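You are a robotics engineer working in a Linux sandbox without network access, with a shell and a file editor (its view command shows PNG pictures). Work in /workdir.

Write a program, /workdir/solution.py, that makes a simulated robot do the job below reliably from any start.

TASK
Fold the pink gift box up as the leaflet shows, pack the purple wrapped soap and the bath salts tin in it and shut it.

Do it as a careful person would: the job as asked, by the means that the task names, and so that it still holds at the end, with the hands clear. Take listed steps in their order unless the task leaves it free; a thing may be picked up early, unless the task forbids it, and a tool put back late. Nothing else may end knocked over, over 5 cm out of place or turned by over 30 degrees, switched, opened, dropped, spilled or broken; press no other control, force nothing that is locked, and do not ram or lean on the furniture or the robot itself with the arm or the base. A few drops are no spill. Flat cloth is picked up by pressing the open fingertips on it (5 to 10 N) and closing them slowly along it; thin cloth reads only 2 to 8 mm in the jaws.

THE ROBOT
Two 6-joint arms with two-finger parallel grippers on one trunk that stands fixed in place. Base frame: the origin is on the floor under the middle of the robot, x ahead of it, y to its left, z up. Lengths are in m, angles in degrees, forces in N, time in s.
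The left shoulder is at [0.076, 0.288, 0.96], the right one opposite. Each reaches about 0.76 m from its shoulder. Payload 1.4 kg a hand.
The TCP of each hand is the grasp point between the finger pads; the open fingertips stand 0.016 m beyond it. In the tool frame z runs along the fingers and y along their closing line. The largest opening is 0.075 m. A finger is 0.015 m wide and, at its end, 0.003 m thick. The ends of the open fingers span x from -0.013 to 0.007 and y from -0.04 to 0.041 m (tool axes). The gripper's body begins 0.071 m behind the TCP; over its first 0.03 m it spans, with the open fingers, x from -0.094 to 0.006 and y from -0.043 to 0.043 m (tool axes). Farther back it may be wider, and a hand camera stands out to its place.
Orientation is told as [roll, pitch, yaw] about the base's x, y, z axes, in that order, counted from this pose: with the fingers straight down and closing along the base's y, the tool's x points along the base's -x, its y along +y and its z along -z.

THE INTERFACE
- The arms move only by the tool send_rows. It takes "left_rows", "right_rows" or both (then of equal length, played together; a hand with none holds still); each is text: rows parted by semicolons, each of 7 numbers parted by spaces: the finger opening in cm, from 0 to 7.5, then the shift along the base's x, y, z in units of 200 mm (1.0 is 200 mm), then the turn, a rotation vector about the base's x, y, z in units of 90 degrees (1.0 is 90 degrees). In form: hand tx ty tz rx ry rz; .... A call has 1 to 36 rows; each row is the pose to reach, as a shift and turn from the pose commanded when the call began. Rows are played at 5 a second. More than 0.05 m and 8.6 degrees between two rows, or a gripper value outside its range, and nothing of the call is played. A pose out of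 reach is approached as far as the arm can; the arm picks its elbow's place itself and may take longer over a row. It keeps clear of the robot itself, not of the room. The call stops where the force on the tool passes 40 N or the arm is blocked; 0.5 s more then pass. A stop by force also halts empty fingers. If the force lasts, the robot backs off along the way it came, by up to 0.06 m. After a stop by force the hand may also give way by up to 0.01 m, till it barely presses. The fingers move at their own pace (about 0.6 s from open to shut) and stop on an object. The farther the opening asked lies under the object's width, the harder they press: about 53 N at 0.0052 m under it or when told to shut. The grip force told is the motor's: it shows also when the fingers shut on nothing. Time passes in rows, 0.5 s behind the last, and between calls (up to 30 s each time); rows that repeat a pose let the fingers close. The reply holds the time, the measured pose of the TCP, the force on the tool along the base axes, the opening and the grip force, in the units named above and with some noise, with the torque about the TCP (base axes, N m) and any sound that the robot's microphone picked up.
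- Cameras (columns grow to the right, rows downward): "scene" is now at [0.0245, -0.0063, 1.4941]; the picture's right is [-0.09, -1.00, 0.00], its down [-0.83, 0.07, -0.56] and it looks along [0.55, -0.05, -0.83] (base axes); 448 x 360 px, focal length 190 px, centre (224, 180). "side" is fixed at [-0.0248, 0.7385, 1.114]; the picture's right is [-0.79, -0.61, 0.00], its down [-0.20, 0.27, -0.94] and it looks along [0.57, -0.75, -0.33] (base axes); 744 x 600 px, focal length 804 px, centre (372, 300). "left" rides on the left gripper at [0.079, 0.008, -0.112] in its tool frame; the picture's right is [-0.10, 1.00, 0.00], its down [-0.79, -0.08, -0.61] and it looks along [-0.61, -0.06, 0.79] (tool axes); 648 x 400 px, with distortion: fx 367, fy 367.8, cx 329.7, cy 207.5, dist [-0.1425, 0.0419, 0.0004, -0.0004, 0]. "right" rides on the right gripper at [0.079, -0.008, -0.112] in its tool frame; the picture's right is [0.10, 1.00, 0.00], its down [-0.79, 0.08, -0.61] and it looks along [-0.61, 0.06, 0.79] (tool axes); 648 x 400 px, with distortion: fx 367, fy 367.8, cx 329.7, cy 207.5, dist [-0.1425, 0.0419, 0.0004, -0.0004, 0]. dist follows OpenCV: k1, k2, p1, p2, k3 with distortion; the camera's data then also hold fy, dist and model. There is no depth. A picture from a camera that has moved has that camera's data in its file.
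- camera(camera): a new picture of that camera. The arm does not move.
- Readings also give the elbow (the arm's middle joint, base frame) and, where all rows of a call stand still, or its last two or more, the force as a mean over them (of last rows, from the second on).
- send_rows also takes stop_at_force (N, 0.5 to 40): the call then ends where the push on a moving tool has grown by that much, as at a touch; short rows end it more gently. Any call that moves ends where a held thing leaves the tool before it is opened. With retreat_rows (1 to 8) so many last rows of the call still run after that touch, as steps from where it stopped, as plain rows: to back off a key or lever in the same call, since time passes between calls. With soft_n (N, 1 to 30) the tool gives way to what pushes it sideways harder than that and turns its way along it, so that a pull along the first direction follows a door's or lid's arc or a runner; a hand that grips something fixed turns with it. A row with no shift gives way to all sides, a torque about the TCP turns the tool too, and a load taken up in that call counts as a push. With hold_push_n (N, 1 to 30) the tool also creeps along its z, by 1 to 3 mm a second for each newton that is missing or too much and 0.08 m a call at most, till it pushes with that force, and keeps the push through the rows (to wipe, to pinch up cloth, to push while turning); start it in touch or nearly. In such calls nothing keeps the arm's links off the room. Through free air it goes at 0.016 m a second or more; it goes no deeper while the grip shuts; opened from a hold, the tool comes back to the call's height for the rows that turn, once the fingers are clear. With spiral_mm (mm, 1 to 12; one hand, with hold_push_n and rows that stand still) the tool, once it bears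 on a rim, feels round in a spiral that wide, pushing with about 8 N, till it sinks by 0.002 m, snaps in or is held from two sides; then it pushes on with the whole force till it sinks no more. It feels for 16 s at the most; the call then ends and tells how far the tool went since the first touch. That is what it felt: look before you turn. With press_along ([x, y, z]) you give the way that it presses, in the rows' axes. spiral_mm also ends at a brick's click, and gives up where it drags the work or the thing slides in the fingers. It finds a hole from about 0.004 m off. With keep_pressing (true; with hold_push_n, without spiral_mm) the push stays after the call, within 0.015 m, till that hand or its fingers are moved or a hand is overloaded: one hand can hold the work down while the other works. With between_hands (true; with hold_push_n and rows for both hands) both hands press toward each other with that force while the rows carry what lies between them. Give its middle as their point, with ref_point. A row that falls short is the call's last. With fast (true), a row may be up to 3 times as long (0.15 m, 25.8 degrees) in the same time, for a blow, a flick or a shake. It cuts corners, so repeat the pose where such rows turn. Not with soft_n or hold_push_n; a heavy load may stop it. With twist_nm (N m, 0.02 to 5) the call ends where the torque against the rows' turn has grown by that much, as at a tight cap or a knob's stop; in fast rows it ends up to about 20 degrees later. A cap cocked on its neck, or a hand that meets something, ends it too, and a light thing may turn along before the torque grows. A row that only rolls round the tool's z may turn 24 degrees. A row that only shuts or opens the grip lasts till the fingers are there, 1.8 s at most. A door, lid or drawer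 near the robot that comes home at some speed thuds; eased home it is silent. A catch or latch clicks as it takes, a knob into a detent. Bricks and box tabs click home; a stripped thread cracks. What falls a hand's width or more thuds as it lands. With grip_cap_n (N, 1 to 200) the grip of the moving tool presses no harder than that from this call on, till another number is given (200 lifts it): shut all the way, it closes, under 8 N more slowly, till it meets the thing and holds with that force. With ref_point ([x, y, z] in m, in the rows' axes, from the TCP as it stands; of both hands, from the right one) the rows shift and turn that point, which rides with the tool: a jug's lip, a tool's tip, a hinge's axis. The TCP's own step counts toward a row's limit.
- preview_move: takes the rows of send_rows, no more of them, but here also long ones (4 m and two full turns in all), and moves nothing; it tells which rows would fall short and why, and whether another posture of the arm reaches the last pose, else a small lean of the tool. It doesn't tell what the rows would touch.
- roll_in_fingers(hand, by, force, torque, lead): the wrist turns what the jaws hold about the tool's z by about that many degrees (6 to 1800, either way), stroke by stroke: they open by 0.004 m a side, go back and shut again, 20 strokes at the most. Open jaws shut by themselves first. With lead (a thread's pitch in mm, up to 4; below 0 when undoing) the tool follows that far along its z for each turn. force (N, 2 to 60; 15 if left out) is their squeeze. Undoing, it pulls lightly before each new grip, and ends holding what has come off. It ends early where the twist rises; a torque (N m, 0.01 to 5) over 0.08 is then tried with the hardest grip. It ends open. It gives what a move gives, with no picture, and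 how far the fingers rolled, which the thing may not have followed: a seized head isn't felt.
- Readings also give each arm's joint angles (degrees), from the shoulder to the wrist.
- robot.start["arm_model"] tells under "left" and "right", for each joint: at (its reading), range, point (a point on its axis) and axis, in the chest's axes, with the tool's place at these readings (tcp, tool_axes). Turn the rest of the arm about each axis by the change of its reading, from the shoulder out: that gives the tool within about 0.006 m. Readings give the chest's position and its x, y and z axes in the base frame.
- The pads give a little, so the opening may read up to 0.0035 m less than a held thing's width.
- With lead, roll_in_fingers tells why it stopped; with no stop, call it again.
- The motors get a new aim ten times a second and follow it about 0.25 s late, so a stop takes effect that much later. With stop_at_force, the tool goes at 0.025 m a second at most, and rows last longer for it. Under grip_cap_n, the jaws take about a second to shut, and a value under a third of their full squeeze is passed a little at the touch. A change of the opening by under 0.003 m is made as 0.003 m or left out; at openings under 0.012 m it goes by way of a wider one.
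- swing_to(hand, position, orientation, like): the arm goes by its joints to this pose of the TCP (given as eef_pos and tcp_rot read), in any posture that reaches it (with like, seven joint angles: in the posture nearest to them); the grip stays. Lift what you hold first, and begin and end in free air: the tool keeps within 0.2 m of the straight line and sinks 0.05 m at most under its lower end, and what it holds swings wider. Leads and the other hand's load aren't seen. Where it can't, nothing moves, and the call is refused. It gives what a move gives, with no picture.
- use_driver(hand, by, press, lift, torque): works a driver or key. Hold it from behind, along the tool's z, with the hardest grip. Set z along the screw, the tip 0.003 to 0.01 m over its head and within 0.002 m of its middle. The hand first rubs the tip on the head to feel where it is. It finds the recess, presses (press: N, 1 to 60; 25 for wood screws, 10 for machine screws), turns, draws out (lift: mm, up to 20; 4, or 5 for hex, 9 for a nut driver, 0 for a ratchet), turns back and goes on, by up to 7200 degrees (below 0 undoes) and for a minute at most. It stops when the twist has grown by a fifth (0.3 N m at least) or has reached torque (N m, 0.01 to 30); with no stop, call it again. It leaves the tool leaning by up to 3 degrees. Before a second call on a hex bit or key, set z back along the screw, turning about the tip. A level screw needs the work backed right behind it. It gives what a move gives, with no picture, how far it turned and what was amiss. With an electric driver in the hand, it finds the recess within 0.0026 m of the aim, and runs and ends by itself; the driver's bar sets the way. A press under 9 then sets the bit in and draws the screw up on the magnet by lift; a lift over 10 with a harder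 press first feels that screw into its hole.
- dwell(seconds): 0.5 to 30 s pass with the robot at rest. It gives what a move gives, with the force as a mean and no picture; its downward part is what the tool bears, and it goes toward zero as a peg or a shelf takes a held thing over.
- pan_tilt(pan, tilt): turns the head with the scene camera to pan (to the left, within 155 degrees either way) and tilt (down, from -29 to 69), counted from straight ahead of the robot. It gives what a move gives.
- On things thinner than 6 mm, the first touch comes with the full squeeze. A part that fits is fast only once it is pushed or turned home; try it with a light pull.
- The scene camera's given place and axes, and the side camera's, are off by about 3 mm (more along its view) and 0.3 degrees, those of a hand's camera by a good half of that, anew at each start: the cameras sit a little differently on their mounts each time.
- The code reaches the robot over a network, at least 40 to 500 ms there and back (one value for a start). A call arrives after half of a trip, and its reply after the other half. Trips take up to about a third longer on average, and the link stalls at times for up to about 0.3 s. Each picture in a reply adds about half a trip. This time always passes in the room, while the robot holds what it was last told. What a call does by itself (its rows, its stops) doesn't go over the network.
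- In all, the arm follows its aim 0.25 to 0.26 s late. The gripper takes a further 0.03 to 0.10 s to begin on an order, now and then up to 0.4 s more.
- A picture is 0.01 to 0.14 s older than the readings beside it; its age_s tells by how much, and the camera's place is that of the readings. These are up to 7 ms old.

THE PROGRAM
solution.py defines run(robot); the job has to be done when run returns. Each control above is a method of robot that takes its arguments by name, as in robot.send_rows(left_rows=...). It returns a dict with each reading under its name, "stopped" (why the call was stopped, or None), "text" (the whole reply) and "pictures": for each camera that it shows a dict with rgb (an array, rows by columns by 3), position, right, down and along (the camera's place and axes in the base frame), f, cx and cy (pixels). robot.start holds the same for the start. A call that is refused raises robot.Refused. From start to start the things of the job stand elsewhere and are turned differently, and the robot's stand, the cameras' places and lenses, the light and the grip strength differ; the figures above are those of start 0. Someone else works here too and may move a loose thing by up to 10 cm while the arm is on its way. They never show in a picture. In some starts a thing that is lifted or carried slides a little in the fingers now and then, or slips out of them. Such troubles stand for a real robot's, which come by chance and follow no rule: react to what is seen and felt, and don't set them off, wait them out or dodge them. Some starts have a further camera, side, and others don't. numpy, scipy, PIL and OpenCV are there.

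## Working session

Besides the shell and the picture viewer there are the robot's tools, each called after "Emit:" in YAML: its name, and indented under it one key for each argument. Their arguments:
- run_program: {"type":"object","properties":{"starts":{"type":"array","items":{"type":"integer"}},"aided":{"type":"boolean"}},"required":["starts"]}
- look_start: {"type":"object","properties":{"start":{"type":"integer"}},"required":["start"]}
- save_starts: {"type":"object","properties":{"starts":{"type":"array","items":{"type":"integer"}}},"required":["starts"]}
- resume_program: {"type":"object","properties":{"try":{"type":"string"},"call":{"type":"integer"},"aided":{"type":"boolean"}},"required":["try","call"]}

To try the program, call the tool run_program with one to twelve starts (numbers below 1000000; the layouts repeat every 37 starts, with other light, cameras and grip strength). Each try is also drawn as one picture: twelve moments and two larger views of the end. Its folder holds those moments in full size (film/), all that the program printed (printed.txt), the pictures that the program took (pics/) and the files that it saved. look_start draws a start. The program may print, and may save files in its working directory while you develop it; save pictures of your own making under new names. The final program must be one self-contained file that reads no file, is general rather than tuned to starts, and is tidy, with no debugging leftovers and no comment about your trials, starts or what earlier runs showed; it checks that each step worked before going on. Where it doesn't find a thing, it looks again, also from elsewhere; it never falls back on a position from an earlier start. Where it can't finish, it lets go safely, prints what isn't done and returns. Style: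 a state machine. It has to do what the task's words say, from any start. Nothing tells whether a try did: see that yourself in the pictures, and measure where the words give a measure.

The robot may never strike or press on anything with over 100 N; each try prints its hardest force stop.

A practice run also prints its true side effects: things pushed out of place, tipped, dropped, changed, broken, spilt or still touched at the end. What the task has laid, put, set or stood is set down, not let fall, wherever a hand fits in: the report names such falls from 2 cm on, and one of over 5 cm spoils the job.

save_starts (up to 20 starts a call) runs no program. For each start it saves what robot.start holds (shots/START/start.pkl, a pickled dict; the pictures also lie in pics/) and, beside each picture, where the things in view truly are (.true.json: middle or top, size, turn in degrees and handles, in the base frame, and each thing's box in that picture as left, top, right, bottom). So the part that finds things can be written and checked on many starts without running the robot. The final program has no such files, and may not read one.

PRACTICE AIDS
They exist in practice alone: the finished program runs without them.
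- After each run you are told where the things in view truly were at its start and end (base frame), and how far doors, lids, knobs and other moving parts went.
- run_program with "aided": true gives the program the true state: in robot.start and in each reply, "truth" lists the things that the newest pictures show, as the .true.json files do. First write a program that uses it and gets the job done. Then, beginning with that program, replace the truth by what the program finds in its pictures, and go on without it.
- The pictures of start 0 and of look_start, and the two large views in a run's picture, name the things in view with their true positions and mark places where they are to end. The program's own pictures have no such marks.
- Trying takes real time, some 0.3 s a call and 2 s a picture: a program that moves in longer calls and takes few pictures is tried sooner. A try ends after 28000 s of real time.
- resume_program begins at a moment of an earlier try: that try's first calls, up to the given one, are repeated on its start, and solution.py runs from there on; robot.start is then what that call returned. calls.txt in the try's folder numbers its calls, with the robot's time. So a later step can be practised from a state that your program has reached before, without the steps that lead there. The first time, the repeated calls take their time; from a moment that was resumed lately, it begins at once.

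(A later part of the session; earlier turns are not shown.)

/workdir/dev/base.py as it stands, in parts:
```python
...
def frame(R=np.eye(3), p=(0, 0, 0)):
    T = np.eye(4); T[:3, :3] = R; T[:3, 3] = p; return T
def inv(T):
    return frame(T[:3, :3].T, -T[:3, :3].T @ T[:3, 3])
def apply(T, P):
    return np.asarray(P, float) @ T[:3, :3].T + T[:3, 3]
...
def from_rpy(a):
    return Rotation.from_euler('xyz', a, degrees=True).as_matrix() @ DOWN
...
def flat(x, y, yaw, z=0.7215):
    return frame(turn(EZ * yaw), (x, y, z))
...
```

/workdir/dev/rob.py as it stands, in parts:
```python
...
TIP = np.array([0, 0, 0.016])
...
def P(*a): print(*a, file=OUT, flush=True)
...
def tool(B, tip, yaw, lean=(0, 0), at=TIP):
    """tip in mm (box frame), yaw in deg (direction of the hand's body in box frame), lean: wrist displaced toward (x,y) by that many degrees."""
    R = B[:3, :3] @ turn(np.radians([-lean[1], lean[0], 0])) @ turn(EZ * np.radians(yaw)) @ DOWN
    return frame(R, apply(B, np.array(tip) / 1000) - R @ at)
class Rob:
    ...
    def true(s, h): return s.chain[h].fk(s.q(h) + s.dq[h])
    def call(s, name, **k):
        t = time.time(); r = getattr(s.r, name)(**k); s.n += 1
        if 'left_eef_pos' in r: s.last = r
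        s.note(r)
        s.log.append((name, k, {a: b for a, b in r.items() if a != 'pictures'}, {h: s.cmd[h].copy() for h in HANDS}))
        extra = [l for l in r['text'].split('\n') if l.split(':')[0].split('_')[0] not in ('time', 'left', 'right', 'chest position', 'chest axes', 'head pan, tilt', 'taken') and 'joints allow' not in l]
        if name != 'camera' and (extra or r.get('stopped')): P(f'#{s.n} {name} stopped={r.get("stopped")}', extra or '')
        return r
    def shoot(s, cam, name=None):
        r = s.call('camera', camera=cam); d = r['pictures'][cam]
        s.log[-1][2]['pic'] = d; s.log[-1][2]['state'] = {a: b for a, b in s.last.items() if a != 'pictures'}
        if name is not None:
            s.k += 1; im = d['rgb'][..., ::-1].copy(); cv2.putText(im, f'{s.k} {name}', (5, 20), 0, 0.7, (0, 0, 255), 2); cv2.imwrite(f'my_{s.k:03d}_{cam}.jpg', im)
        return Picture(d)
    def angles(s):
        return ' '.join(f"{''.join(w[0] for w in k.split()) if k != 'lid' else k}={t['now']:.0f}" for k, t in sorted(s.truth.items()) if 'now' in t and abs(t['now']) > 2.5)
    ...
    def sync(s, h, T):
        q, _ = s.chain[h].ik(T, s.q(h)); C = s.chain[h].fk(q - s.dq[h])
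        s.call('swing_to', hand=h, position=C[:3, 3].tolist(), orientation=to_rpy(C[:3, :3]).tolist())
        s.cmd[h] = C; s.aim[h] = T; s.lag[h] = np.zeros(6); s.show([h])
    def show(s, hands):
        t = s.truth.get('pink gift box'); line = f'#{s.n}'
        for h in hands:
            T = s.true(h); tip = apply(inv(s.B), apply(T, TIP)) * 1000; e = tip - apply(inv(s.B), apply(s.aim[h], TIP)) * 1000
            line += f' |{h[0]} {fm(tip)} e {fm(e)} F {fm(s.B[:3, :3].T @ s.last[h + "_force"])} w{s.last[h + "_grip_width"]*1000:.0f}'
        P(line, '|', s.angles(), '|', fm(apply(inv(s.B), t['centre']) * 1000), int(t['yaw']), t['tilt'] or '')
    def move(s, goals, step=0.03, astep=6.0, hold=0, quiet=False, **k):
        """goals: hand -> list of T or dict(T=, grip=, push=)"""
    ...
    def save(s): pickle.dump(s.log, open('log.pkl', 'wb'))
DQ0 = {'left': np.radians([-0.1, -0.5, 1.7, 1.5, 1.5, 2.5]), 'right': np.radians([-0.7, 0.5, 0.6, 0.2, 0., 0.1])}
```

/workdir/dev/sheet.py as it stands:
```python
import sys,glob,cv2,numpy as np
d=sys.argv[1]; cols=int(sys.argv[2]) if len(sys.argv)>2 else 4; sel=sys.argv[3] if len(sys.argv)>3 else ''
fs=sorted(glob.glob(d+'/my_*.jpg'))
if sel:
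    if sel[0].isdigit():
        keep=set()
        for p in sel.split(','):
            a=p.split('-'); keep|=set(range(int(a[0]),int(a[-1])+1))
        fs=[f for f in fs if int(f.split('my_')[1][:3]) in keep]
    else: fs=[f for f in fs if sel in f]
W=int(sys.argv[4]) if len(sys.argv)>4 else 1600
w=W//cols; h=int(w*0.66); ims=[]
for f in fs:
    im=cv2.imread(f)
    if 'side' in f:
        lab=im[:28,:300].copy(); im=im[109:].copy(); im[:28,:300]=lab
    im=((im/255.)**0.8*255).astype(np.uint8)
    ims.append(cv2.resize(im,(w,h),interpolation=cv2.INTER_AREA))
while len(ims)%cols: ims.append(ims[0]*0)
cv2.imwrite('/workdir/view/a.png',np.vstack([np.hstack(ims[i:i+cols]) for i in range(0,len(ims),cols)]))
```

```bash
cd /workdir; d=$(ls -d runs/* | tail -1); cat $d/out.txt; python3 dev/sheet.py $d 4
```

```text
#1 |l -107,58,125 e 3,-2,5 F 0,-1,1 w75 |  | 0,0,-1 -14 
#2 |r -38,-264,117 e 3,1,5 F -1,-1,1 w75 |  | 0,0,-1 -14 
#6 |r -1,-97,-5 e -1,-2,-7 F 1,0,15 w0 |  | 0,0,0 -14 
#7 |l -115,30,16 e -2,0,-1 F -1,0,2 w60 |  | 0,0,0 -14 
#8 |l -116,32,5 e -3,2,3 F -3,1,7 w60 |  | 0,0,-1 -14 
#9 |l -116,31,5 e -4,1,2 F -2,1,9 w60 |  | 0,0,-1 -14 
#11 |l -115,33,3 e -17,3,1 F -4,0,9 w60 |  | 0,0,-1 -14 
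#13 |l -113,34,4 e -15,4,2 F -8,0,9 w60 |  | 0,0,-1 -14 
#15 |l -84,25,11 e 19,-5,8 F -1,0,-1 w60 |  | 0,0,0 -14 
#17 |l -68,21,25 e 34,-9,13 F 0,-1,-2 w60 |  | 0,0,0 -14 
#19 |l -68,24,32 e 32,-6,12 F -1,0,-2 w60 |  | 0,0,0 -14 
#21 |l -67,24,40 e 29,-6,11 F -2,0,-2 w60 |  | 0,0,0 -14 
#23 |l -65,25,46 e 26,-5,10 F 0,0,-1 w60 |  | 0,0,0 -14 
#26 |l -80,30,38 e -2,0,-2 F -3,1,1 w60 |  | 0,0,0 -14 
#27 |l -76,30,28 e -1,0,-2 F -2,0,1 w60 |  | 0,0,0 -14 
#28 |l -57,29,28 e -2,-1,-2 F -3,1,0 w60 |  | 0,0,0 -14 
#30 |l -115,32,16 e 0,2,0 F 2,-1,-2 w60 |  | 0,0,0 -14 
#31 |l -115,31,16 e 1,1,0 F 3,0,0 w60 |  | 0,0,0 -14 
#34 |l -45,30,28 e -2,0,-2 F -3,0,1 w60 |  | 0,0,0 -14 
#36 |l -115,31,15 e 0,1,0 F 2,-1,-2 w60 |  | 0,0,0 -14 
#37 |l -116,31,15 e 0,1,0 F 2,0,0 w60 |  | 0,0,0 -14 
#40 |l -32,30,29 e -1,0,-2 F -2,1,0 w60 |  | 0,0,0 -14 
#42 |l -116,32,15 e 0,2,-1 F 2,-1,-1 w60 |  | 0,0,0 -14 
#43 |l -117,32,14 e -1,2,-1 F 1,1,-2 w60 |  | 0,0,0 -14 
#46 |l -17,31,18 e -1,1,-2 F -3,1,1 w60 |  | 0,0,0 -14 
#48 |l -115,31,15 e 0,1,0 F 2,-1,0 w60 |  | 0,0,0 -14 
#49 |l -116,31,15 e 0,1,0 F 3,-1,-1 w60 |  | 0,0,0 -14 
#52 |l -1,30,19 e -1,0,-1 F -3,1,0 w60 |  | 0,0,0 -14 
#54 |l -116,31,14 e -1,1,-1 F 3,-1,-1 w60 |  | 0,0,0 -14 
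#55 |l -117,31,14 e -1,1,-1 F 3,0,-2 w60 |  | 0,0,0 -14 
#58 |l -116,32,15 e 0,2,0 F 3,-1,-1 w60 |  | 0,0,0 -14 
#59 |l -116,31,15 e -1,1,0 F 1,-1,-2 w60 |  | 0,0,0 -14 
#60 |l -117,31,15 e -1,1,0 F 2,-1,-2 w60 |  | 0,0,0 -14 
```

```bash
cd /workdir; cat > dev/e7.py <<'EOF'
def run(robot):
    b = Rob(robot, DQ0); B = b.B = flat(0.4622, 0.098, np.radians(-13.6))
    L = lambda *g, **k: b.move({'left': list(g)}, **k)
    R = lambda *g, **k: b.move({'right': list(g)}, **k)
    F = lambda *f: B[:3, :3] @ np.array(f, float)
    b.sync('left', tool(B, (-110, 60, 120), -60, (0, 0)))
    b.shoot('side')
    def t(x, z, roll, w, y=0): return tool(B, (x, y, z), -90, (roll, 0), TIP + [0, w / 2, 0])
    L(dict(T=t(-63, 60, -2, .075), grip=.075), t(-63, 12, -2, .075))
    L(t(-63, 3, -2, .075), step=0.004, hold=2)
    L(dict(push=F(0, 0, -7)), hold=2)
    b.shoot('left', 'down')
    L(dict(T=t(-63, 3, -2, .070), grip=0), hold=8, grip_cap_n=3)
    b.shoot('left', 'pinch')
    for roll in (2, 6, 12, 20, 30, 38):
        w = b.last['left_grip_width']
        L(t(-63, 3, roll, w), astep=2, hold=1)
        b.shoot('side', f'roll{roll}'); b.show(['left'])
    L(dict(grip=.075), hold=3)
    b.shoot('side', 'open'); b.show(['left'])
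    L(dict(T=t(-75, 30, 38, .075), push=F(0, 0, 0)), t(-75, 90, 10, .075))
    b.shoot('side', 'free'); b.show(['left'])
    b.call('dwell', seconds=10); b.shoot('side', 'free'); b.show(['left'])
    b.save()
EOF
cat dev/base.py dev/armmodel.py dev/rob.py dev/e7.py > solution.py
```

```text
(no output)
```

Emit:
run_program:
  starts: [0]
  aided: true

```text
start 0: the program crashed; ended at 24 s after 23 calls; force stops 0; side effects: wj gift is still touched; picture: runs/010_start0/film.png
truly, at the start (base frame, m): pink gift box middle [0.462, 0.098, 0.721], turned -14.0 degrees; purple wrapped soap middle [0.556, -0.25, 0.734], turned -80.0 degrees; pink gift box inside top [0.463, 0.1, 0.723], turned -14.0 degrees; bath salts tin middle [0.47, -0.258, 0.734], turned -84.0 degrees; pink gift box left side middle [0.358, 0.124, 0.721], turned to -0.0 degrees (shut 90.0, open 0.0); pink gift box left front ear middle [0.335, 0.029, 0.721], turned to -0.0 degrees (shut 90.0, open 0.0); pink gift box front wall middle [0.439, 0.004, 0.721], turned to -0.0 degrees (shut 90.0, open 0.0); pink gift box left back ear middle [0.381, 0.218, 0.721], turned to 0.0 degrees (shut 90.0, open 0.0); pink gift box wall top middle [0.432, -0.024, 0.721], turned to -0.0 degrees (shut 90.0, open 0.0); pink gift box inner wall middle [0.426, -0.052, 0.721], turned to -0.0 degrees (shut 90.0, open 0.0); pink gift box back wall middle [0.485, 0.193, 0.721], turned to -0.0 degrees (shut 90.0, open 0.0); pink gift box right side middle [0.566, 0.073, 0.721], turned to -0.0 degrees (shut 90.0, open 0.0); pink gift box right front ear middle [0.543, -0.021, 0.721], turned to -0.0 degrees (shut 90.0, open 0.0); pink gift box left lid wing middle [0.414, 0.308, 0.721],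 turned to 0.0 degrees (shut 90.0, open 0.0); pink gift box lid middle [0.507, 0.282, 0.721], turned to 0.0 degrees (shut 90.0, open 0.0); pink gift box right back ear middle [0.589, 0.167, 0.721], turned to 0.0 degrees (shut 90.0, open 0.0)
truly, at the end (base frame, m): pink gift box middle [0.553, 0.072, 0.721], turned -1.0 degrees; purple wrapped soap middle [0.556, -0.25, 0.734], turned -80.0 degrees; pink gift box inside top [0.553, 0.074, 0.723], turned -1.0 degrees; bath salts tin middle [0.47, -0.258, 0.734], turned -84.0 degrees; pink gift box left side middle [0.446, 0.075, 0.722], turned to 0.1 degrees (shut 90.0, open 0.0); pink gift box left back ear middle [0.448, 0.172, 0.722], turned to 0.1 degrees (shut 90.0, open 0.0); pink gift box left front ear middle [0.444, -0.023, 0.722], turned to 0.1 degrees (shut 90.0, open 0.0); pink gift box back wall middle [0.555, 0.17, 0.722], turned to 0.0 degrees (shut 90.0, open 0.0); pink gift box front wall middle [0.551, -0.025, 0.722], turned to 0.1 degrees (shut 90.0, open 0.0); pink gift box wall top middle [0.55, -0.054, 0.722], turned to -0.0 degrees (shut 90.0, open 0.0); pink gift box inner wall middle [0.549, -0.082, 0.722], turned to -0.0 degrees (shut 90.0, open 0.0); pink gift box left lid wing middle [0.461, 0.267, 0.722], turned to 0.0 degrees (shut 90.0, open 0.0); pink gift box right side middle [0.66, 0.07, 0.722], turned to 0.2 degrees (shut 90.0, open 0.0); pink gift box lid middle [0.558, 0.262, 0.722], turned to -0.0 degrees (shut 90.0, open 0.0); pink gift box right back ear middle [0.662, 0.166, 0.722], turned to 0.3 degrees (shut 90.0, open 0.0); pink gift box right front ear middle [0.657, -0.028, 0.722], turned to 0.0 degrees (shut 90.0, open 0.0)
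truly, parts that move: pink gift box left side turns from 90 (shut) to 0 (open) degrees: -0 at the start, -0 to 0.1 on the way, 0.1 at the end; pink gift box left front ear turns from 90 (shut) to 0 (open) degrees: -0 at the start, -0 to 0.1 on the way, 0.1 at the end; pink gift box front wall turns from 90 (shut) to 0 (open) degrees: -0 at the start, -0 to 0.1 on the way, 0.1 at the end; pink gift box left back ear turns from 90 (shut) to 0 (open) degrees: 0 at the start, 0 to 0.1 on the way, 0.1 at the end; pink gift box wall top turns from 90 (shut) to 0 (open) degrees: -0 at the start, -0 to -0 on the way, -0 at the end; pink gift box inner wall turns from 90 (shut) to 0 (open) degrees: -0 at the start, -0 to -0 on the way, -0 at the end; pink gift box back wall turns from 90 (shut) to 0 (open) degrees: -0 at the start, -0 to -0 on the way, 0 at the end; pink gift box right side turns from 90 (shut) to 0 (open) degrees: -0 at the start, -0 to 0.2 on the way, 0.2 at the end
Traceback (most recent call last):
  File "solution.py", line 205, in run
    L(dict(T=t(-75, 30, 38, .075), push=F(0, 0, 0)), t(-75, 90, 10, .075))
    ~^^^^^^^^^^^^^^^^^^^^^^^^^^^^^^^^^^^^^^^^^^^^^^^^^^^^^^^^^^^^^^^^^^^^^
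  File "solution.py", line 187, in <lambda>
    L = lambda *g, **k: b.move({'left': list(g)}, **k)
                        ~~~~~~^^^^^^^^^^^^^^^^^^^^^^^^
  File "solution.py", line 177, in move
    r = s.call('send_rows', **args, **k)
  File "solution.py", line 118, in call
    t = time.time(); r = getattr(s.r, name)(**k); s.n += 1
                         ~~~~~~~~~~~~~~~~~~^^^^^
Refused: row 2 steps farther than a row can; nothing moved
```

```bash
cd /workdir; d=$(ls -d runs/* | tail -1); cat $d/out.txt; python3 dev/sheet.py $d 4
```

```text
#1 |l -107,58,125 e 3,-2,5 F 0,-1,1 w75 |  | 0,0,-1 -14 
#3 |l -101,2,10 e 0,2,0 F 0,0,2 w75 |  | 0,0,-1 -14 
#4 |l -102,2,2 e -1,2,0 F 0,0,2 w75 |  | 0,0,0 -14 
#5 |l -103,1,1 e -2,1,-1 F -1,0,9 w75 |  | 0,0,-1 -14 
#7 |l -106,2,0 e -8,2,-2 F -3,2,7 w38 |  | 2,0,-1 -13 
#9 |l -93,1,-1 e -11,1,-4 F -4,0,8 w0 |  | 0,0,-1 -14 
#10 |l -93,1,-1 e -11,1,-4 F -4,0,8 w0 |  | 0,0,-1 -14 
#11 |l -92,2,0 e -29,2,-3 F -6,0,7 w0 |  | 0,0,-1 -14 
#12 |l -92,2,0 e -29,2,-3 F -6,0,7 w0 |  | 0,0,-1 -14 
#13 |l -89,1,0 e -26,1,-3 F -5,1,5 w0 |  | 2,0,-1 -13 
#14 |l -89,1,0 e -26,1,-3 F -5,1,5 w0 |  | 2,0,-1 -13 
#15 |l -83,1,0 e -20,1,-3 F -4,0,5 w0 |  | 6,0,-1 -13 
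#16 |l -83,1,0 e -20,1,-3 F -4,0,5 w0 |  | 6,0,-1 -13 
UNREACHABLE left 0.018500900208178874 [ 30.9559  79.6437  37.8569  88.      81.4208 -74.85  ]
UNREACHABLE left 0.018500900208177927 [ 30.9559  79.6437  37.8569  88.      81.4208 -74.85  ]
#17 |l -32,-12,-1 e 31,-12,-4 F -19,4,17 w0 |  | 51,-3,-1 -7 
#18 |l -32,-12,-1 e 31,-12,-4 F -19,4,17 w0 |  | 51,-3,-1 -7 
UNREACHABLE left 0.05437852537202234 [ 30.8045  84.4596  28.1198  88.      81.083  -75.2209]
UNREACHABLE left 0.05282293213745007 [ 30.6586  89.1111  19.2653  88.      80.7566 -75.5946]
UNREACHABLE left 0.11223473955813919 [ 30.5216  81.8823  33.4519  84.5658  80.4445 -75.9692]
UNREACHABLE left 0.10639751264189325 [ 30.4135  80.4213  36.29    88.      80.1798 -76.3277]
UNREACHABLE left 0.10988712555088236 [ 30.2877  80.7813  36.29    88.      79.8901 -76.6936]
UNREACHABLE left 0.10988712555087718 [ 30.2877  80.7813  36.29    88.      79.8901 -76.6936]
#19 |l -4,-19,-1 e 59,-19,-4 F 7,-4,12 w0 |  | 75,-4,-1 -3 
#20 |l -4,-19,-1 e 59,-19,-4 F 7,-4,12 w0 |  | 75,-4,-1 -3 
UNREACHABLE left 0.11375458337872714 [ 30.2659  81.2281  35.4863  81.4762  79.8605 -76.7155]
UNREACHABLE left 0.1137545833787261 [ 30.2659  81.2281  35.4863  81.4762  79.8605 -76.7155]
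UNREACHABLE left 0.11375458337872683 [ 30.2659  81.2281  35.4863  81.4762  79.8605 -76.7155]
UNREACHABLE left 0.11375458337872688 [ 30.2659  81.2281  35.4863  81.4762  79.8605 -76.7155]
#21 |l -11,-21,9 e 52,-21,6 F -6,-1,20 w73 |  | 94,-4,-1 -1 
#22 |l -11,-21,9 e 52,-21,6 F -6,-1,20 w73 |  | 94,-4,-1 -1 
UNREACHABLE left 0.1209547120276939 [ 30.7148 100.0668   2.      88.      79.5752 -76.3503]
UNREACHABLE left 0.11359716430915658 [ 31.1908  82.551   25.5442  88.      79.2761 -75.9668]
UNREACHABLE left 0.06033169687145319 [ 31.7014  71.882   45.7933  88.      78.9708 -75.5504]
UNREACHABLE left 0.0013457354676042997 [ 32.3296  62.2958  60.4638  88.      80.0911 -74.0201]
```

View /workdir/view/a.png

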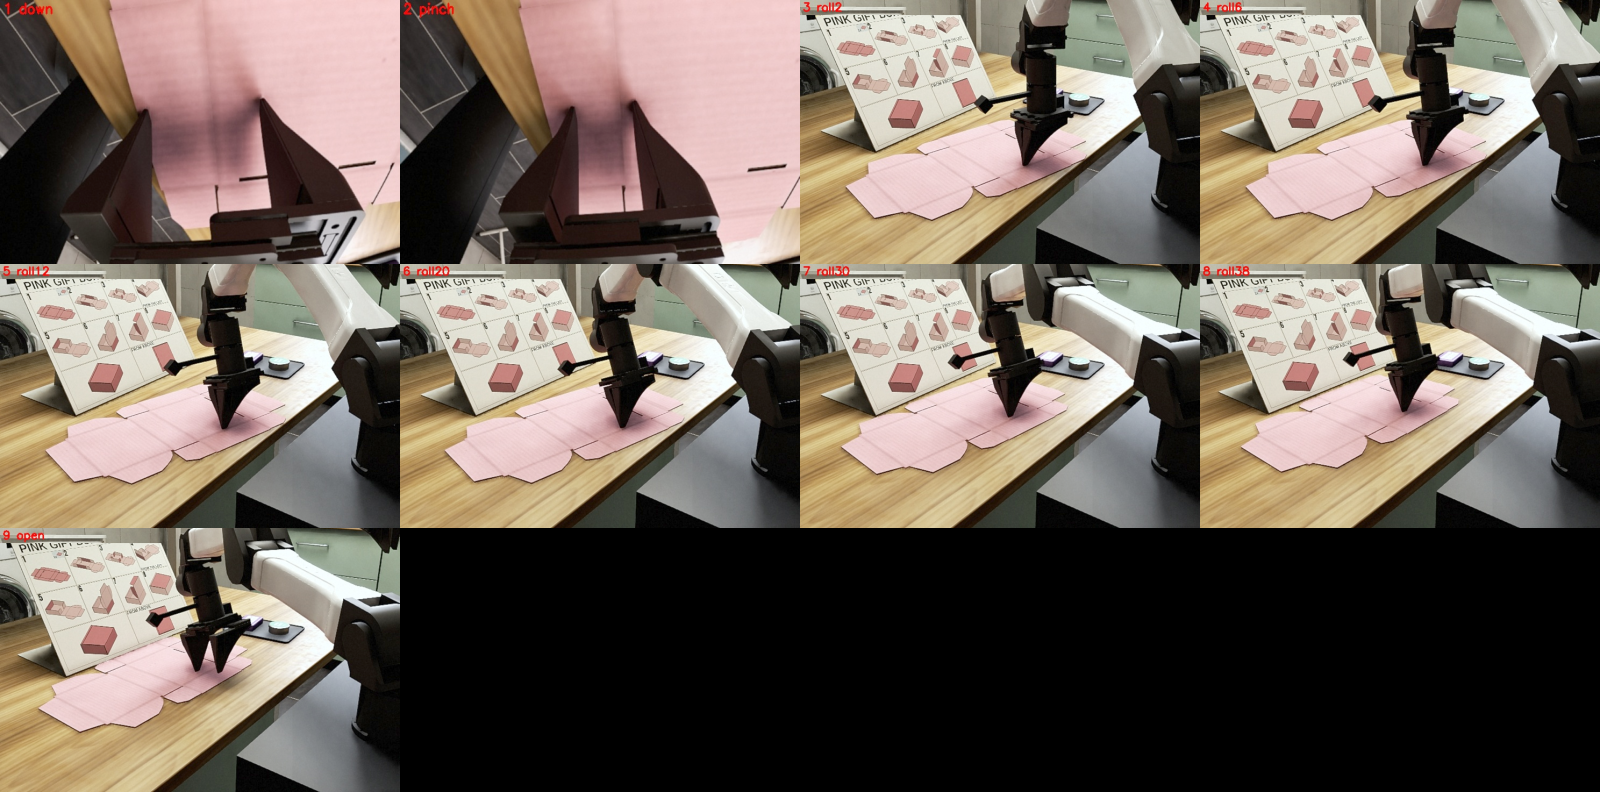

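```bash
cd /workdir; cat > dev/e8.py <<'EOF'
def run(robot):
    b = Rob(robot, DQ0); B = b.B = flat(0.4622, 0.098, np.radians(-13.6))
    L = lambda *g, **k: b.move({'left': list(g)}, **k)
    R = lambda *g, **k: b.move({'right': list(g)}, **k)
    F = lambda *f: B[:3, :3] @ np.array(f, float)
    b.sync('left', tool(B, (-110, 60, 120), -60, (0, 0)))
    b.sync('right', frame(from_rpy([0, 0, 20]), (0.36, -0.15, 0.85)))
    b.shoot('side')
    R(dict(T=tool(B, (0, -95, 15), 20, (0, -25)), grip=0.0), quiet=True)
    R(tool(B, (0, -95, 1.5), 20, (0, -25)), step=0.005, quiet=True)
    R(dict(push=F(0, 0, -20)))
    w = 0.06; at = TIP + [0, -w / 2, 0]
    t = lambda x, z, y=0: tool(B, (x, y, z), -90, (-10, 0), at)
    now = lambda: apply(inv(B), apply(b.true('left'), at)) * 1000
    L(dict(T=t(-139, 60), grip=w), t(-139, 12))
    L(t(-139, -3), step=0.004, hold=2)
    p = now(); z0 = p[2]; P('table at', p)
    for fx in (0, 1, 2, 3, 4, 5, 6, 7, 8):
        p = now()
        L(dict(T=t(p[0] + 1, z0), push=F(fx, 0, -2.5)), hold=1, quiet=True); P(fx, now().round(1), b.last['left_force'])
    b.shoot('left', 'push')
    x0 = now()[0]
    arc = lambda a, r=51: t(x0 + 51 - r * np.cos(np.radians(a)), z0 + r * np.sin(np.radians(a)))
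    L(dict(T=arc(0), push=F(5, 0, -2)))
    for a in (0, 4, 10, 20, 30, 40):
        L(dict(T=arc(a), push=F(4.5 * np.cos(np.radians(a)), 0, -3 * np.sin(np.radians(a)))), step=0.003)
        b.shoot('side'); P(a, now().round(1), b.angles())
    b.shoot('side', 'lift')
    L(dict(T=arc(50, 45), push=F(0, 0, 0)), step=0.003)
    L(t(-104, 25), step=0.003)
    for x in (-85, -73, -60, -45, -30):
        L(t(x, 25 if x < -50 else 15), step=0.004, hold=3, quiet=True)
        b.shoot('side', f'x{x}'); P('held', now().round(1), b.angles(), b.last['left_force'])
        L(t(-145, 10), step=0.01, quiet=True); b.shoot('side'); P('free', b.angles()); b.call('dwell', seconds=3)
        b.shoot('side', f'free'); P('free 3 s', b.angles())
        L(t(-125, 8), t(-105, 22), step=0.005, quiet=True)
    L(t(-145, 10), step=0.01)
    for i in range(2): b.call('dwell', seconds=20); b.shoot('side'); P(b.angles())
    b.save()
EOF
cat dev/base.py dev/armmodel.py dev/rob.py dev/e8.py > solution.py
```

```text
(no output)
```

Emit:
run_program:
  starts: [0]
  aided: true

```text
start 0: the program ran to its end; ended at 142 s after 74 calls; force stops 0; side effects: wj gift front is still touched; picture: runs/011_start0/film.png
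truly, at the start (base frame, m): pink gift box middle [0.462, 0.098, 0.721], turned -14.0 degrees; purple wrapped soap middle [0.556, -0.25, 0.734], turned -80.0 degrees; pink gift box inside top [0.463, 0.1, 0.723], turned -14.0 degrees; bath salts tin middle [0.47, -0.258, 0.734], turned -84.0 degrees; pink gift box left side middle [0.358, 0.124, 0.721], turned to -0.0 degrees (shut 90.0, open 0.0); pink gift box left front ear middle [0.335, 0.029, 0.721], turned to -0.0 degrees (shut 90.0, open 0.0); pink gift box front wall middle [0.439, 0.004, 0.721], turned to -0.0 degrees (shut 90.0, open 0.0); pink gift box left back ear middle [0.381, 0.218, 0.721], turned to 0.0 degrees (shut 90.0, open 0.0); pink gift box wall top middle [0.432, -0.024, 0.721], turned to -0.0 degrees (shut 90.0, open 0.0); pink gift box inner wall middle [0.426, -0.052, 0.721], turned to -0.0 degrees (shut 90.0, open 0.0); pink gift box back wall middle [0.485, 0.193, 0.721], turned to -0.0 degrees (shut 90.0, open 0.0); pink gift box right side middle [0.566, 0.073, 0.721], turned to -0.0 degrees (shut 90.0, open 0.0); pink gift box right front ear middle [0.543, -0.021, 0.721], turned to -0.0 degrees (shut 90.0, open 0.0); pink gift box left lid wing middle [0.414, 0.308, 0.721], turned to 0.0 degrees (shut 90.0, open 0.0); pink gift box lid middle [0.507, 0.282, 0.721], turned to 0.0 degrees (shut 90.0, open 0.0); pink gift box right back ear middle [0.589, 0.167, 0.721], turned to 0.0 degrees (shut 90.0, open 0.0)
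truly, at the end (base frame, m): pink gift box middle [0.462, 0.098, 0.722], turned -14.0 degrees; purple wrapped soap middle [0.556, -0.25, 0.734], turned -80.0 degrees; pink gift box inside top [0.463, 0.1, 0.723], turned -14.0 degrees; bath salts tin middle [0.47, -0.258, 0.734], turned -84.0 degrees; pink gift box front wall middle [0.44, 0.004, 0.721], turned to -0.0 degrees (shut 90.0, open 0.0); pink gift box wall top middle [0.433, -0.025, 0.721], turned to 0.2 degrees (shut 90.0, open 0.0); pink gift box left side middle [0.358, 0.123, 0.722], turned to 0.0 degrees (shut 90.0, open 0.0); pink gift box inner wall middle [0.426, -0.052, 0.722], turned to -0.0 degrees (shut 90.0, open 0.0); pink gift box left front ear middle [0.336, 0.028, 0.722], turned to 0.0 degrees (shut 90.0, open 0.0); pink gift box right front ear middle [0.544, -0.022, 0.722], turned to 0.0 degrees (shut 90.0, open 0.0); pink gift box left back ear middle [0.381, 0.217, 0.722], turned to 0.0 degrees (shut 90.0, open 0.0); pink gift box back wall middle [0.485, 0.193, 0.722], turned to -0.0 degrees (shut 90.0, open 0.0); pink gift box right side middle [0.567, 0.073, 0.722], turned to 0.0 degrees (shut 90.0, open 0.0); pink gift box left lid wing middle [0.414, 0.308, 0.722], turned to -0.0 degrees (shut 90.0, open 0.0); pink gift box lid middle [0.507, 0.282, 0.722], turned to 0.0 degrees (shut 90.0, open 0.0); pink gift box right back ear middle [0.589, 0.167, 0.722], turned to -0.0 degrees (shut 90.0, open 0.0)
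truly, parts that move: pink gift box left side turns from 90 (shut) to 0 (open) degrees: -0 at the start, -0 to -0 on the way, 0 at the end; pink gift box left front ear turns from 90 (shut) to 0 (open) degrees: -0 at the start, -0 to -0 on the way, 0 at the end; pink gift box front wall turns from 90 (shut) to 0 (open) degrees: -0 at the start, -0 to -0 on the way, -0 at the end; pink gift box left back ear turns from 90 (shut) to 0 (open) degrees: 0 at the start, 0 to 0 on the way, 0 at the end; pink gift box wall top turns from 90 (shut) to 0 (open) degrees: -0 at the start, -0 to 0.2 on the way, 0.2 at the end; pink gift box inner wall turns from 90 (shut) to 0 (open) degrees: -0 at the start, -0 to -0 on the way, -0 at the end; pink gift box back wall turns from 90 (shut) to 0 (open) degrees: -0 at the start, -0 to -0 on the way, -0 at the end; pink gift box right side turns from 90 (shut) to 0 (open) degrees: -0 at the start, -0 to -0 on the way, 0 at the end
```

```bash
cd /workdir; d=$(ls -d runs/* | tail -1); cat $d/out.txt; python3 dev/sheet.py $d 4
```

```text
#1 |l -108,58,125 e 2,-2,5 F 1,-1,1 w75 |  | 0,0,-1 -14 
#2 |r -38,-264,117 e 3,1,5 F 0,-2,1 w75 |  | 0,0,-1 -14 
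#6 |r -1,-98,-7 e -1,-3,-8 F 2,0,19 w0 |  | 0,0,0 -14 
#7 |l -112,1,16 e -2,1,-1 F 0,1,2 w60 |  | 0,0,0 -14 
#8 |l -112,1,6 e -2,1,4 F -2,1,6 w60 |  | 0,0,0 -14 
table at [-141.1804    0.6261    0.7225]
0 [-141.6    0.4    1.3] [1.3, -1.0, 2.4]
1 [-141.1    0.6    1.5] [1.6, -0.9, 1.2]
2 [-140.4    2.3    1.5] [-1.6, 1.0, 2.0]
3 [-127.3   -2.4    3.1] [-1.9, 1.1, 0.3]
4 [-101.8   -7.3    3.9] [-2.4, 0.7, 0.8]
5 [-88.3  -1.9   7.8] [-7.4, 5.1, 6.4]
6 [-67.7   3.2   7.6] [-6.0, 5.9, 3.8]
#16 send_rows stopped=None ['left hand out of reach, approached as far as the arm can: row 1 (row 1: the arm would meet the other arm; short by 0.014 m and 1.0 degrees)']
7 [-53.4   6.7   6.4] [-6.3, 6.7, 2.2]
#17 send_rows stopped=None ['left hand out of reach, approached as far as the arm can: row 1 (row 1: the arm would meet the other arm; short by 0.019 m and 2.0 degrees)']
8 [-53.3   6.8   6.5] [-5.5, 6.3, 1.8]
#19 send_rows stopped=None ['left hand out of reach, approached as far as the arm can: row 1 (row 1: the arm would meet the other arm; short by 0.017 m and 1.0 degrees)']
#19 |l -24,7,14 e 0,0,0 F -7,5,2 w60 |  | 0,0,0 -14 
#20 send_rows stopped=None ['left hand out of reach, approached as far as the arm can: row 1 (row 1: the arm would meet the other arm; short by 0.009 m and 1.0 degrees)']
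#20 |l -24,7,14 e 0,0,0 F -7,4,2 w60 |  | 0,0,0 -14 
0 [-53.    6.8   6.4] 
#22 send_rows stopped=None ['left hand out of reach, approached as far as the arm can: row 1 (row 1: the arm would meet the other arm; short by 0.011 m and 1.0 degrees)']
#22 |l -24,7,14 e 0,0,0 F -5,4,2 w60 |  | 0,0,0 -14 
4 [-53.    6.8   6.4] 
#24 send_rows stopped=None ['left hand out of reach, approached as far as the arm can: row 1 (row 1: the arm would meet the other arm; short by 0.011 m and 1.0 degrees)']
#24 |l -24,7,14 e 0,0,0 F -7,5,3 w60 |  | 0,0,0 -14 
10 [-52.9   6.8   6.4] 
#26 send_rows stopped=None ['left hand out of reach, approached as far as the arm can: row 1 (row 1: the arm would meet the other arm; short by 0.006 m and 1.0 degrees)']
#26 |l -24,7,14 e 0,0,0 F -6,4,2 w60 |  | 0,0,0 -14 
20 [-52.8   6.8   6.4] 
#28 send_rows stopped=None ['left hand out of reach, approached as far as the arm can: row 1 (row 1: the arm would meet the other arm; short by 0.003 m and 1.0 degrees)']
#28 |l -24,7,14 e 0,0,0 F -6,3,2 w60 |  | 0,0,0 -14 
30 [-52.8   6.8   6.4] 
#30 send_rows stopped=None ['left hand out of reach, approached as far as the arm can: row 2 (row 2: the arm would meet the other arm; short by 0.006 m and 1.0 degrees)']
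#30 |l -24,7,14 e 0,0,0 F -6,4,2 w60 |  | 0,0,0 -14 
40 [-52.8   6.8   6.5] 
#33 send_rows stopped=None ['left hand out of reach, approached as far as the arm can: row 2 (row 2: the arm would meet the other arm; short by 0.003 m and 2.0 degrees)']
#33 |l -24,7,14 e 0,0,0 F -6,4,1 w60 |  | 0,0,0 -14 
#34 |l -53,-16,33 e 22,-16,3 F 3,0,-1 w60 |  | 0,0,0 -14 
held [-63.9 -17.   25.7]  [-2.4, 1.5, 0.2]
free 
free 3 s 
held [-70.  -13.7  28.6]  [-9.6, 3.6, 4.6]
free 
free 3 s 
#49 send_rows stopped=None ['left hand out of reach, approached as far as the arm can: row 12 (row 12: the arm would meet the other arm; short by 0.005 m and 0.0 degrees)']
held [-68.9 -12.   30.6]  [-10.5, 5.8, 6.9]
free 
free 3 s 
#56 send_rows stopped=None ['left hand out of reach, approached as far as the arm can: row 15 (row 15: the arm would meet the other arm; short by 0.005 m and 0.0 degrees)']
held [-36.2   6.6   7. ]  [-3.3, 3.7, 0.6]
free 
free 3 s 
#63 send_rows stopped=None ['left hand out of reach, approached as far as the arm can: row 16 (row 16: the arm would meet the other arm; short by 0.004 m and 0.0 degrees)']
held [-61.    7.7  13.7]  [-4.5, 5.0, 1.7]
free 
free 3 s 
#70 |l -94,-13,13 e 21,-13,-2 F 1,0,-1 w60 |  | 0,0,0 -14 
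```

```bash
cd /workdir; cat > dev/e9.py <<'EOF'
def run(robot):
    b = Rob(robot, DQ0); B = b.B = flat(0.4622, 0.098, np.radians(-13.6))
    L = lambda *g, **k: b.move({'left': list(g)}, **k)
    R = lambda *g, **k: b.move({'right': list(g)}, **k)
    F = lambda *f: B[:3, :3] @ np.array(f, float)
    b.sync('left', tool(B, (-110, 60, 120), -60, (0, 0)))
    b.sync('right', frame(from_rpy([0, 0, 20]), (0.36, -0.15, 0.85)))
    b.shoot('side')
    R(dict(T=tool(B, (40, -150, 15), 20, (0, -25)), grip=0.0), quiet=True)
    R(tool(B, (40, -150, 1.5), 20, (0, -25)), step=0.005, quiet=True)
    R(dict(push=F(0, 0, -22)))
    w = 0.06; at = TIP + [0, -w / 2, 0]
    t = lambda x, z, y=20: tool(B, (x, y, z), -90, (-6, 0), at)
    now = lambda: apply(inv(B), apply(b.true('left'), at)) * 1000
    for attempt in range(3):
        L(dict(T=t(-137, 40), grip=w), t(-137, 10))
        L(t(-136, -1 - attempt), step=0.003, hold=2)
        p = now(); z0 = p[2]; P('table at', p, b.last['left_force'])
        b.shoot('left', 'down')
        for x in (-133, -130, -126, -120, -114):
            L(t(x, -0.5 - attempt), step=0.003, hold=1, quiet=True); P(x, now().round(1), b.last['left_force'])
        b.shoot('left', 'push')
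        x0 = now()[0]
        if x0 < -128: break
    arc = lambda a, r=51: t(x0 + 51 - r * np.cos(np.radians(a)), z0 + r * np.sin(np.radians(a)))
    L(dict(T=arc(0), push=F(4, 0, -4)), step=0.002); P(now().round(1), b.last['left_force'])
    for a in (0, 4, 10, 20, 30, 40):
        L(dict(T=arc(a), push=F(4 * np.cos(np.radians(a)), 0, -1 - 3 * np.sin(np.radians(a)))), step=0.003, quiet=True)
        b.shoot('side'); P(a, now().round(1), b.angles(), b.last['left_force'])
    b.shoot('side', 'lift')
    L(dict(T=arc(50, 45), push=F(0, 0, 0)), step=0.003)
    L(t(-104, 25), step=0.003)
    for x in (-85, -73, -60, -45, -30):
        L(t(x, 25 if x < -50 else 15), step=0.004, hold=3, quiet=True)
        b.shoot('side', f'x{x}'); P('held', now().round(1), b.angles(), b.last['left_force'])
        L(t(-145, 10), step=0.01, quiet=True); b.shoot('side'); P('free', b.angles()); b.call('dwell', seconds=3)
        b.shoot('side', f'free'); P('free 3 s', b.angles())
        L(t(-125, 8), t(-105, 22), step=0.005, quiet=True)
    L(t(-145, 10), step=0.01)
    for i in range(2): b.call('dwell', seconds=20); b.shoot('side'); P(b.angles())
    b.save()
EOF
cat dev/base.py dev/armmodel.py dev/rob.py dev/e9.py > solution.py
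```

```text
(no output)
```

Emit:
run_program:
  starts: [0]
  aided: true

```text
start 0: the program ran to its end; ended at 165 s after 89 calls; force stops 0; side effects: wj gift inner is still touched; picture: runs/012_start0/film.png
truly, at the start (base frame, m): pink gift box middle [0.462, 0.098, 0.721], turned -14.0 degrees; purple wrapped soap middle [0.556, -0.25, 0.734], turned -80.0 degrees; pink gift box inside top [0.463, 0.1, 0.723], turned -14.0 degrees; bath salts tin middle [0.47, -0.258, 0.734], turned -84.0 degrees; pink gift box left side middle [0.358, 0.124, 0.721], turned to -0.0 degrees (shut 90.0, open 0.0); pink gift box left front ear middle [0.335, 0.029, 0.721], turned to -0.0 degrees (shut 90.0, open 0.0); pink gift box front wall middle [0.439, 0.004, 0.721], turned to -0.0 degrees (shut 90.0, open 0.0); pink gift box left back ear middle [0.381, 0.218, 0.721], turned to 0.0 degrees (shut 90.0, open 0.0); pink gift box wall top middle [0.432, -0.024, 0.721], turned to -0.0 degrees (shut 90.0, open 0.0); pink gift box inner wall middle [0.426, -0.052, 0.721], turned to -0.0 degrees (shut 90.0, open 0.0); pink gift box back wall middle [0.485, 0.193, 0.721], turned to -0.0 degrees (shut 90.0, open 0.0); pink gift box right side middle [0.566, 0.073, 0.721], turned to -0.0 degrees (shut 90.0, open 0.0); pink gift box right front ear middle [0.543, -0.021, 0.721], turned to -0.0 degrees (shut 90.0, open 0.0); pink gift box left lid wing middle [0.414, 0.308, 0.721], turned to 0.0 degrees (shut 90.0, open 0.0); pink gift box lid middle [0.507, 0.282, 0.721], turned to 0.0 degrees (shut 90.0, open 0.0); pink gift box right back ear middle [0.589, 0.167, 0.721], turned to 0.0 degrees (shut 90.0, open 0.0)
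truly, at the end (base frame, m): pink gift box middle [0.462, 0.098, 0.722], turned -14.0 degrees; purple wrapped soap middle [0.556, -0.25, 0.734], turned -80.0 degrees; pink gift box inside top [0.463, 0.1, 0.723], turned -14.0 degrees; bath salts tin middle [0.47, -0.258, 0.734], turned -84.0 degrees; pink gift box left side middle [0.358, 0.124, 0.722], turned to -0.0 degrees (shut 90.0, open 0.0); pink gift box inner wall middle [0.426, -0.052, 0.721], turned to 0.1 degrees (shut 90.0, open 0.0); pink gift box wall top middle [0.432, -0.024, 0.721], turned to -0.1 degrees (shut 90.0, open 0.0); pink gift box front wall middle [0.439, 0.004, 0.722], turned to -0.0 degrees (shut 90.0, open 0.0); pink gift box left back ear middle [0.381, 0.218, 0.722], turned to 0.0 degrees (shut 90.0, open 0.0); pink gift box right front ear middle [0.543, -0.022, 0.722], turned to -0.0 degrees (shut 90.0, open 0.0); pink gift box left front ear middle [0.335, 0.029, 0.722], turned to 0.0 degrees (shut 90.0, open 0.0); pink gift box back wall middle [0.485, 0.193, 0.722], turned to 0.0 degrees (shut 90.0, open 0.0); pink gift box right side middle [0.566, 0.073, 0.722], turned to 0.0 degrees (shut 90.0, open 0.0); pink gift box left lid wing middle [0.414, 0.308, 0.722], turned to -0.0 degrees (shut 90.0, open 0.0); pink gift box lid middle [0.507, 0.282, 0.722], turned to 0.0 degrees (shut 90.0, open 0.0); black soap tray middle [0.513, -0.254, 0.724], turned -84.0 degrees
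truly, parts that move: pink gift box left side turns from 90 (shut) to 0 (open) degrees: -0 at the start, -0 to -0 on the way, -0 at the end; pink gift box left front ear turns from 90 (shut) to 0 (open) degrees: -0 at the start, -0 to -0 on the way, 0 at the end; pink gift box front wall turns from 90 (shut) to 0 (open) degrees: -0 at the start, -0 to -0 on the way, -0 at the end; pink gift box left back ear turns from 90 (shut) to 0 (open) degrees: 0 at the start, 0 to 0 on the way, 0 at the end; pink gift box wall top turns from 90 (shut) to 0 (open) degrees: -0 at the start, -0.1 to -0 on the way, -0.1 at the end; pink gift box inner wall turns from 90 (shut) to 0 (open) degrees: -0 at the start, -0 to 0.1 on the way, 0.1 at the end; pink gift box back wall turns from 90 (shut) to 0 (open) degrees: -0 at the start, -0 to -0 on the way, 0 at the end; pink gift box right side turns from 90 (shut) to 0 (open) degrees: -0 at the start, -0 to -0 on the way, 0 at the end
```

```bash
cd /workdir; d=$(ls -d runs/* | tail -1); cat $d/out.txt; python3 dev/sheet.py $d 4
```

```text
#1 |l -108,58,125 e 2,-2,5 F 1,-1,1 w75 |  | 0,0,-1 -14 
#2 |r -38,-264,117 e 3,1,5 F 0,-1,2 w75 |  | 0,0,-1 -14 
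#6 |r 37,-154,-7 e -3,-4,-9 F 1,0,20 w0 |  | 0,0,0 -14 
#7 |l -108,20,12 e -1,0,-1 F 1,1,1 w60 |  | 0,0,0 -14 
#8 |l -109,21,3 e -2,1,1 F -2,0,4 w60 |  | 0,0,0 -14 
table at [-138.4543   21.1542    0.144 ] [-1.9, 0.9, 4.5]
-133 [-136.8   22.1    0.5] [-3.7, 0.7, 2.9]
-130 [-136.7   22.2    0.4] [-3.4, 0.4, 1.9]
-126 [-135.7   22.4    0.6] [-3.7, 0.8, 1.5]
-120 [-131.5   23.6    0.6] [-4.8, 1.3, 3.7]
-114 [-127.9   23.6    0.5] [-3.6, 1.6, 2.4]
#16 |l -107,22,13 e 0,2,0 F 0,0,1 w60 |  | 0,0,0 -14 
#17 |l -108,22,3 e -2,2,2 F -2,0,4 w60 |  | 0,0,0 -14 
table at [-137.7995   22.287     0.2257] [-1.8, 0.6, 4.1]
-133 [-137.1   24.     0.3] [-3.5, 0.2, 3.2]
-130 [-137.    24.1    0.3] [-4.5, 0.8, 3.3]
-126 [-136.6   24.1    0.3] [-4.1, 1.4, 4.2]
-120 [-131.    23.8    0.9] [-2.9, 0.4, 2.2]
-114 [-127.4   24.     0.6] [-2.5, 0.0, 2.6]
#25 |l -107,21,13 e 0,1,0 F 0,2,2 w60 |  | 0,0,0 -14 
#26 |l -108,22,3 e -2,2,3 F -2,0,5 w60 |  | 0,0,0 -14 
table at [-138.3455   21.6091    0.2898] [-1.8, 0.7, 5.3]
-133 [-137.6   23.1    0.3] [-2.6, 1.1, 4.6]
-130 [-137.3   23.4    0.5] [-2.3, 1.5, 3.5]
-126 [-137.1   23.5    0.2] [-3.9, 1.4, 5.5]
-120 [-136.1   23.9    0.2] [-5.3, 0.9, 5.4]
-114 [-135.8   24.1    0. ] [-5.8, 0.7, 5.2]
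#34 |l -97,20,5 e 9,0,2 F 0,0,3 w60 |  | 0,0,0 -14 
[-126.8   19.8    1.4] [-0.3, 0.5, 2.7]
0 [-111.7   16.2    3.1]  [1.0, -0.6, -2.0]
4 [-107.2   14.3    6.9]  [-0.2, 0.3, -1.0]
10 [-104.1   13.4   12.6]  [0.2, 0.1, -1.6]
20 [-102.9   14.8   20.1]  [0.8, -0.2, -1.3]
30 [-104.    16.1   26.1]  [-0.5, -0.7, -1.0]
40 [-104.3   16.9   32. ]  [-1.7, 0.7, -1.3]
#48 |l -84,22,36 e 0,2,-2 F -2,1,0 w60 |  | 0,0,0 -14 
#49 |l -74,21,27 e 0,1,-1 F -4,2,0 w60 |  | 0,0,0 -14 
held [-86.1  20.4  23.6]  [-3.1, 1.1, 0.7]
free 
free 3 s 
held [-74.7  20.6  23.4]  [-2.2, 0.6, -0.4]
free 
free 3 s 
held [-61.5  20.1  22.5]  [-3.4, 1.5, 0.9]
free 
free 3 s 
held [-46.5  20.2  13.5]  [-2.8, 1.4, 1.6]
free 
free 3 s 
held [-31.2  19.5  13.7]  [-2.6, 1.2, -0.2]
free 
free 3 s 
#85 |l -115,21,13 e 0,1,0 F 3,0,-2 w60 |  | 0,0,0 -14 
```

```bash
cd /workdir; python3 - <<'EOF'
import cv2,numpy as np,glob
fs=sorted(glob.glob('runs/012_start0/my_*left.jpg'))
ims=[cv2.resize(cv2.imread(f)[90:250,170:370],None,fx=2.6,fy=2.6,interpolation=cv2.INTER_CUBIC) for f in fs]
cv2.imwrite('view/a.png',np.vstack([np.hstack(ims[0::2]),np.hstack(ims[1::2])]))
EOF
```

```text
(no output)
```

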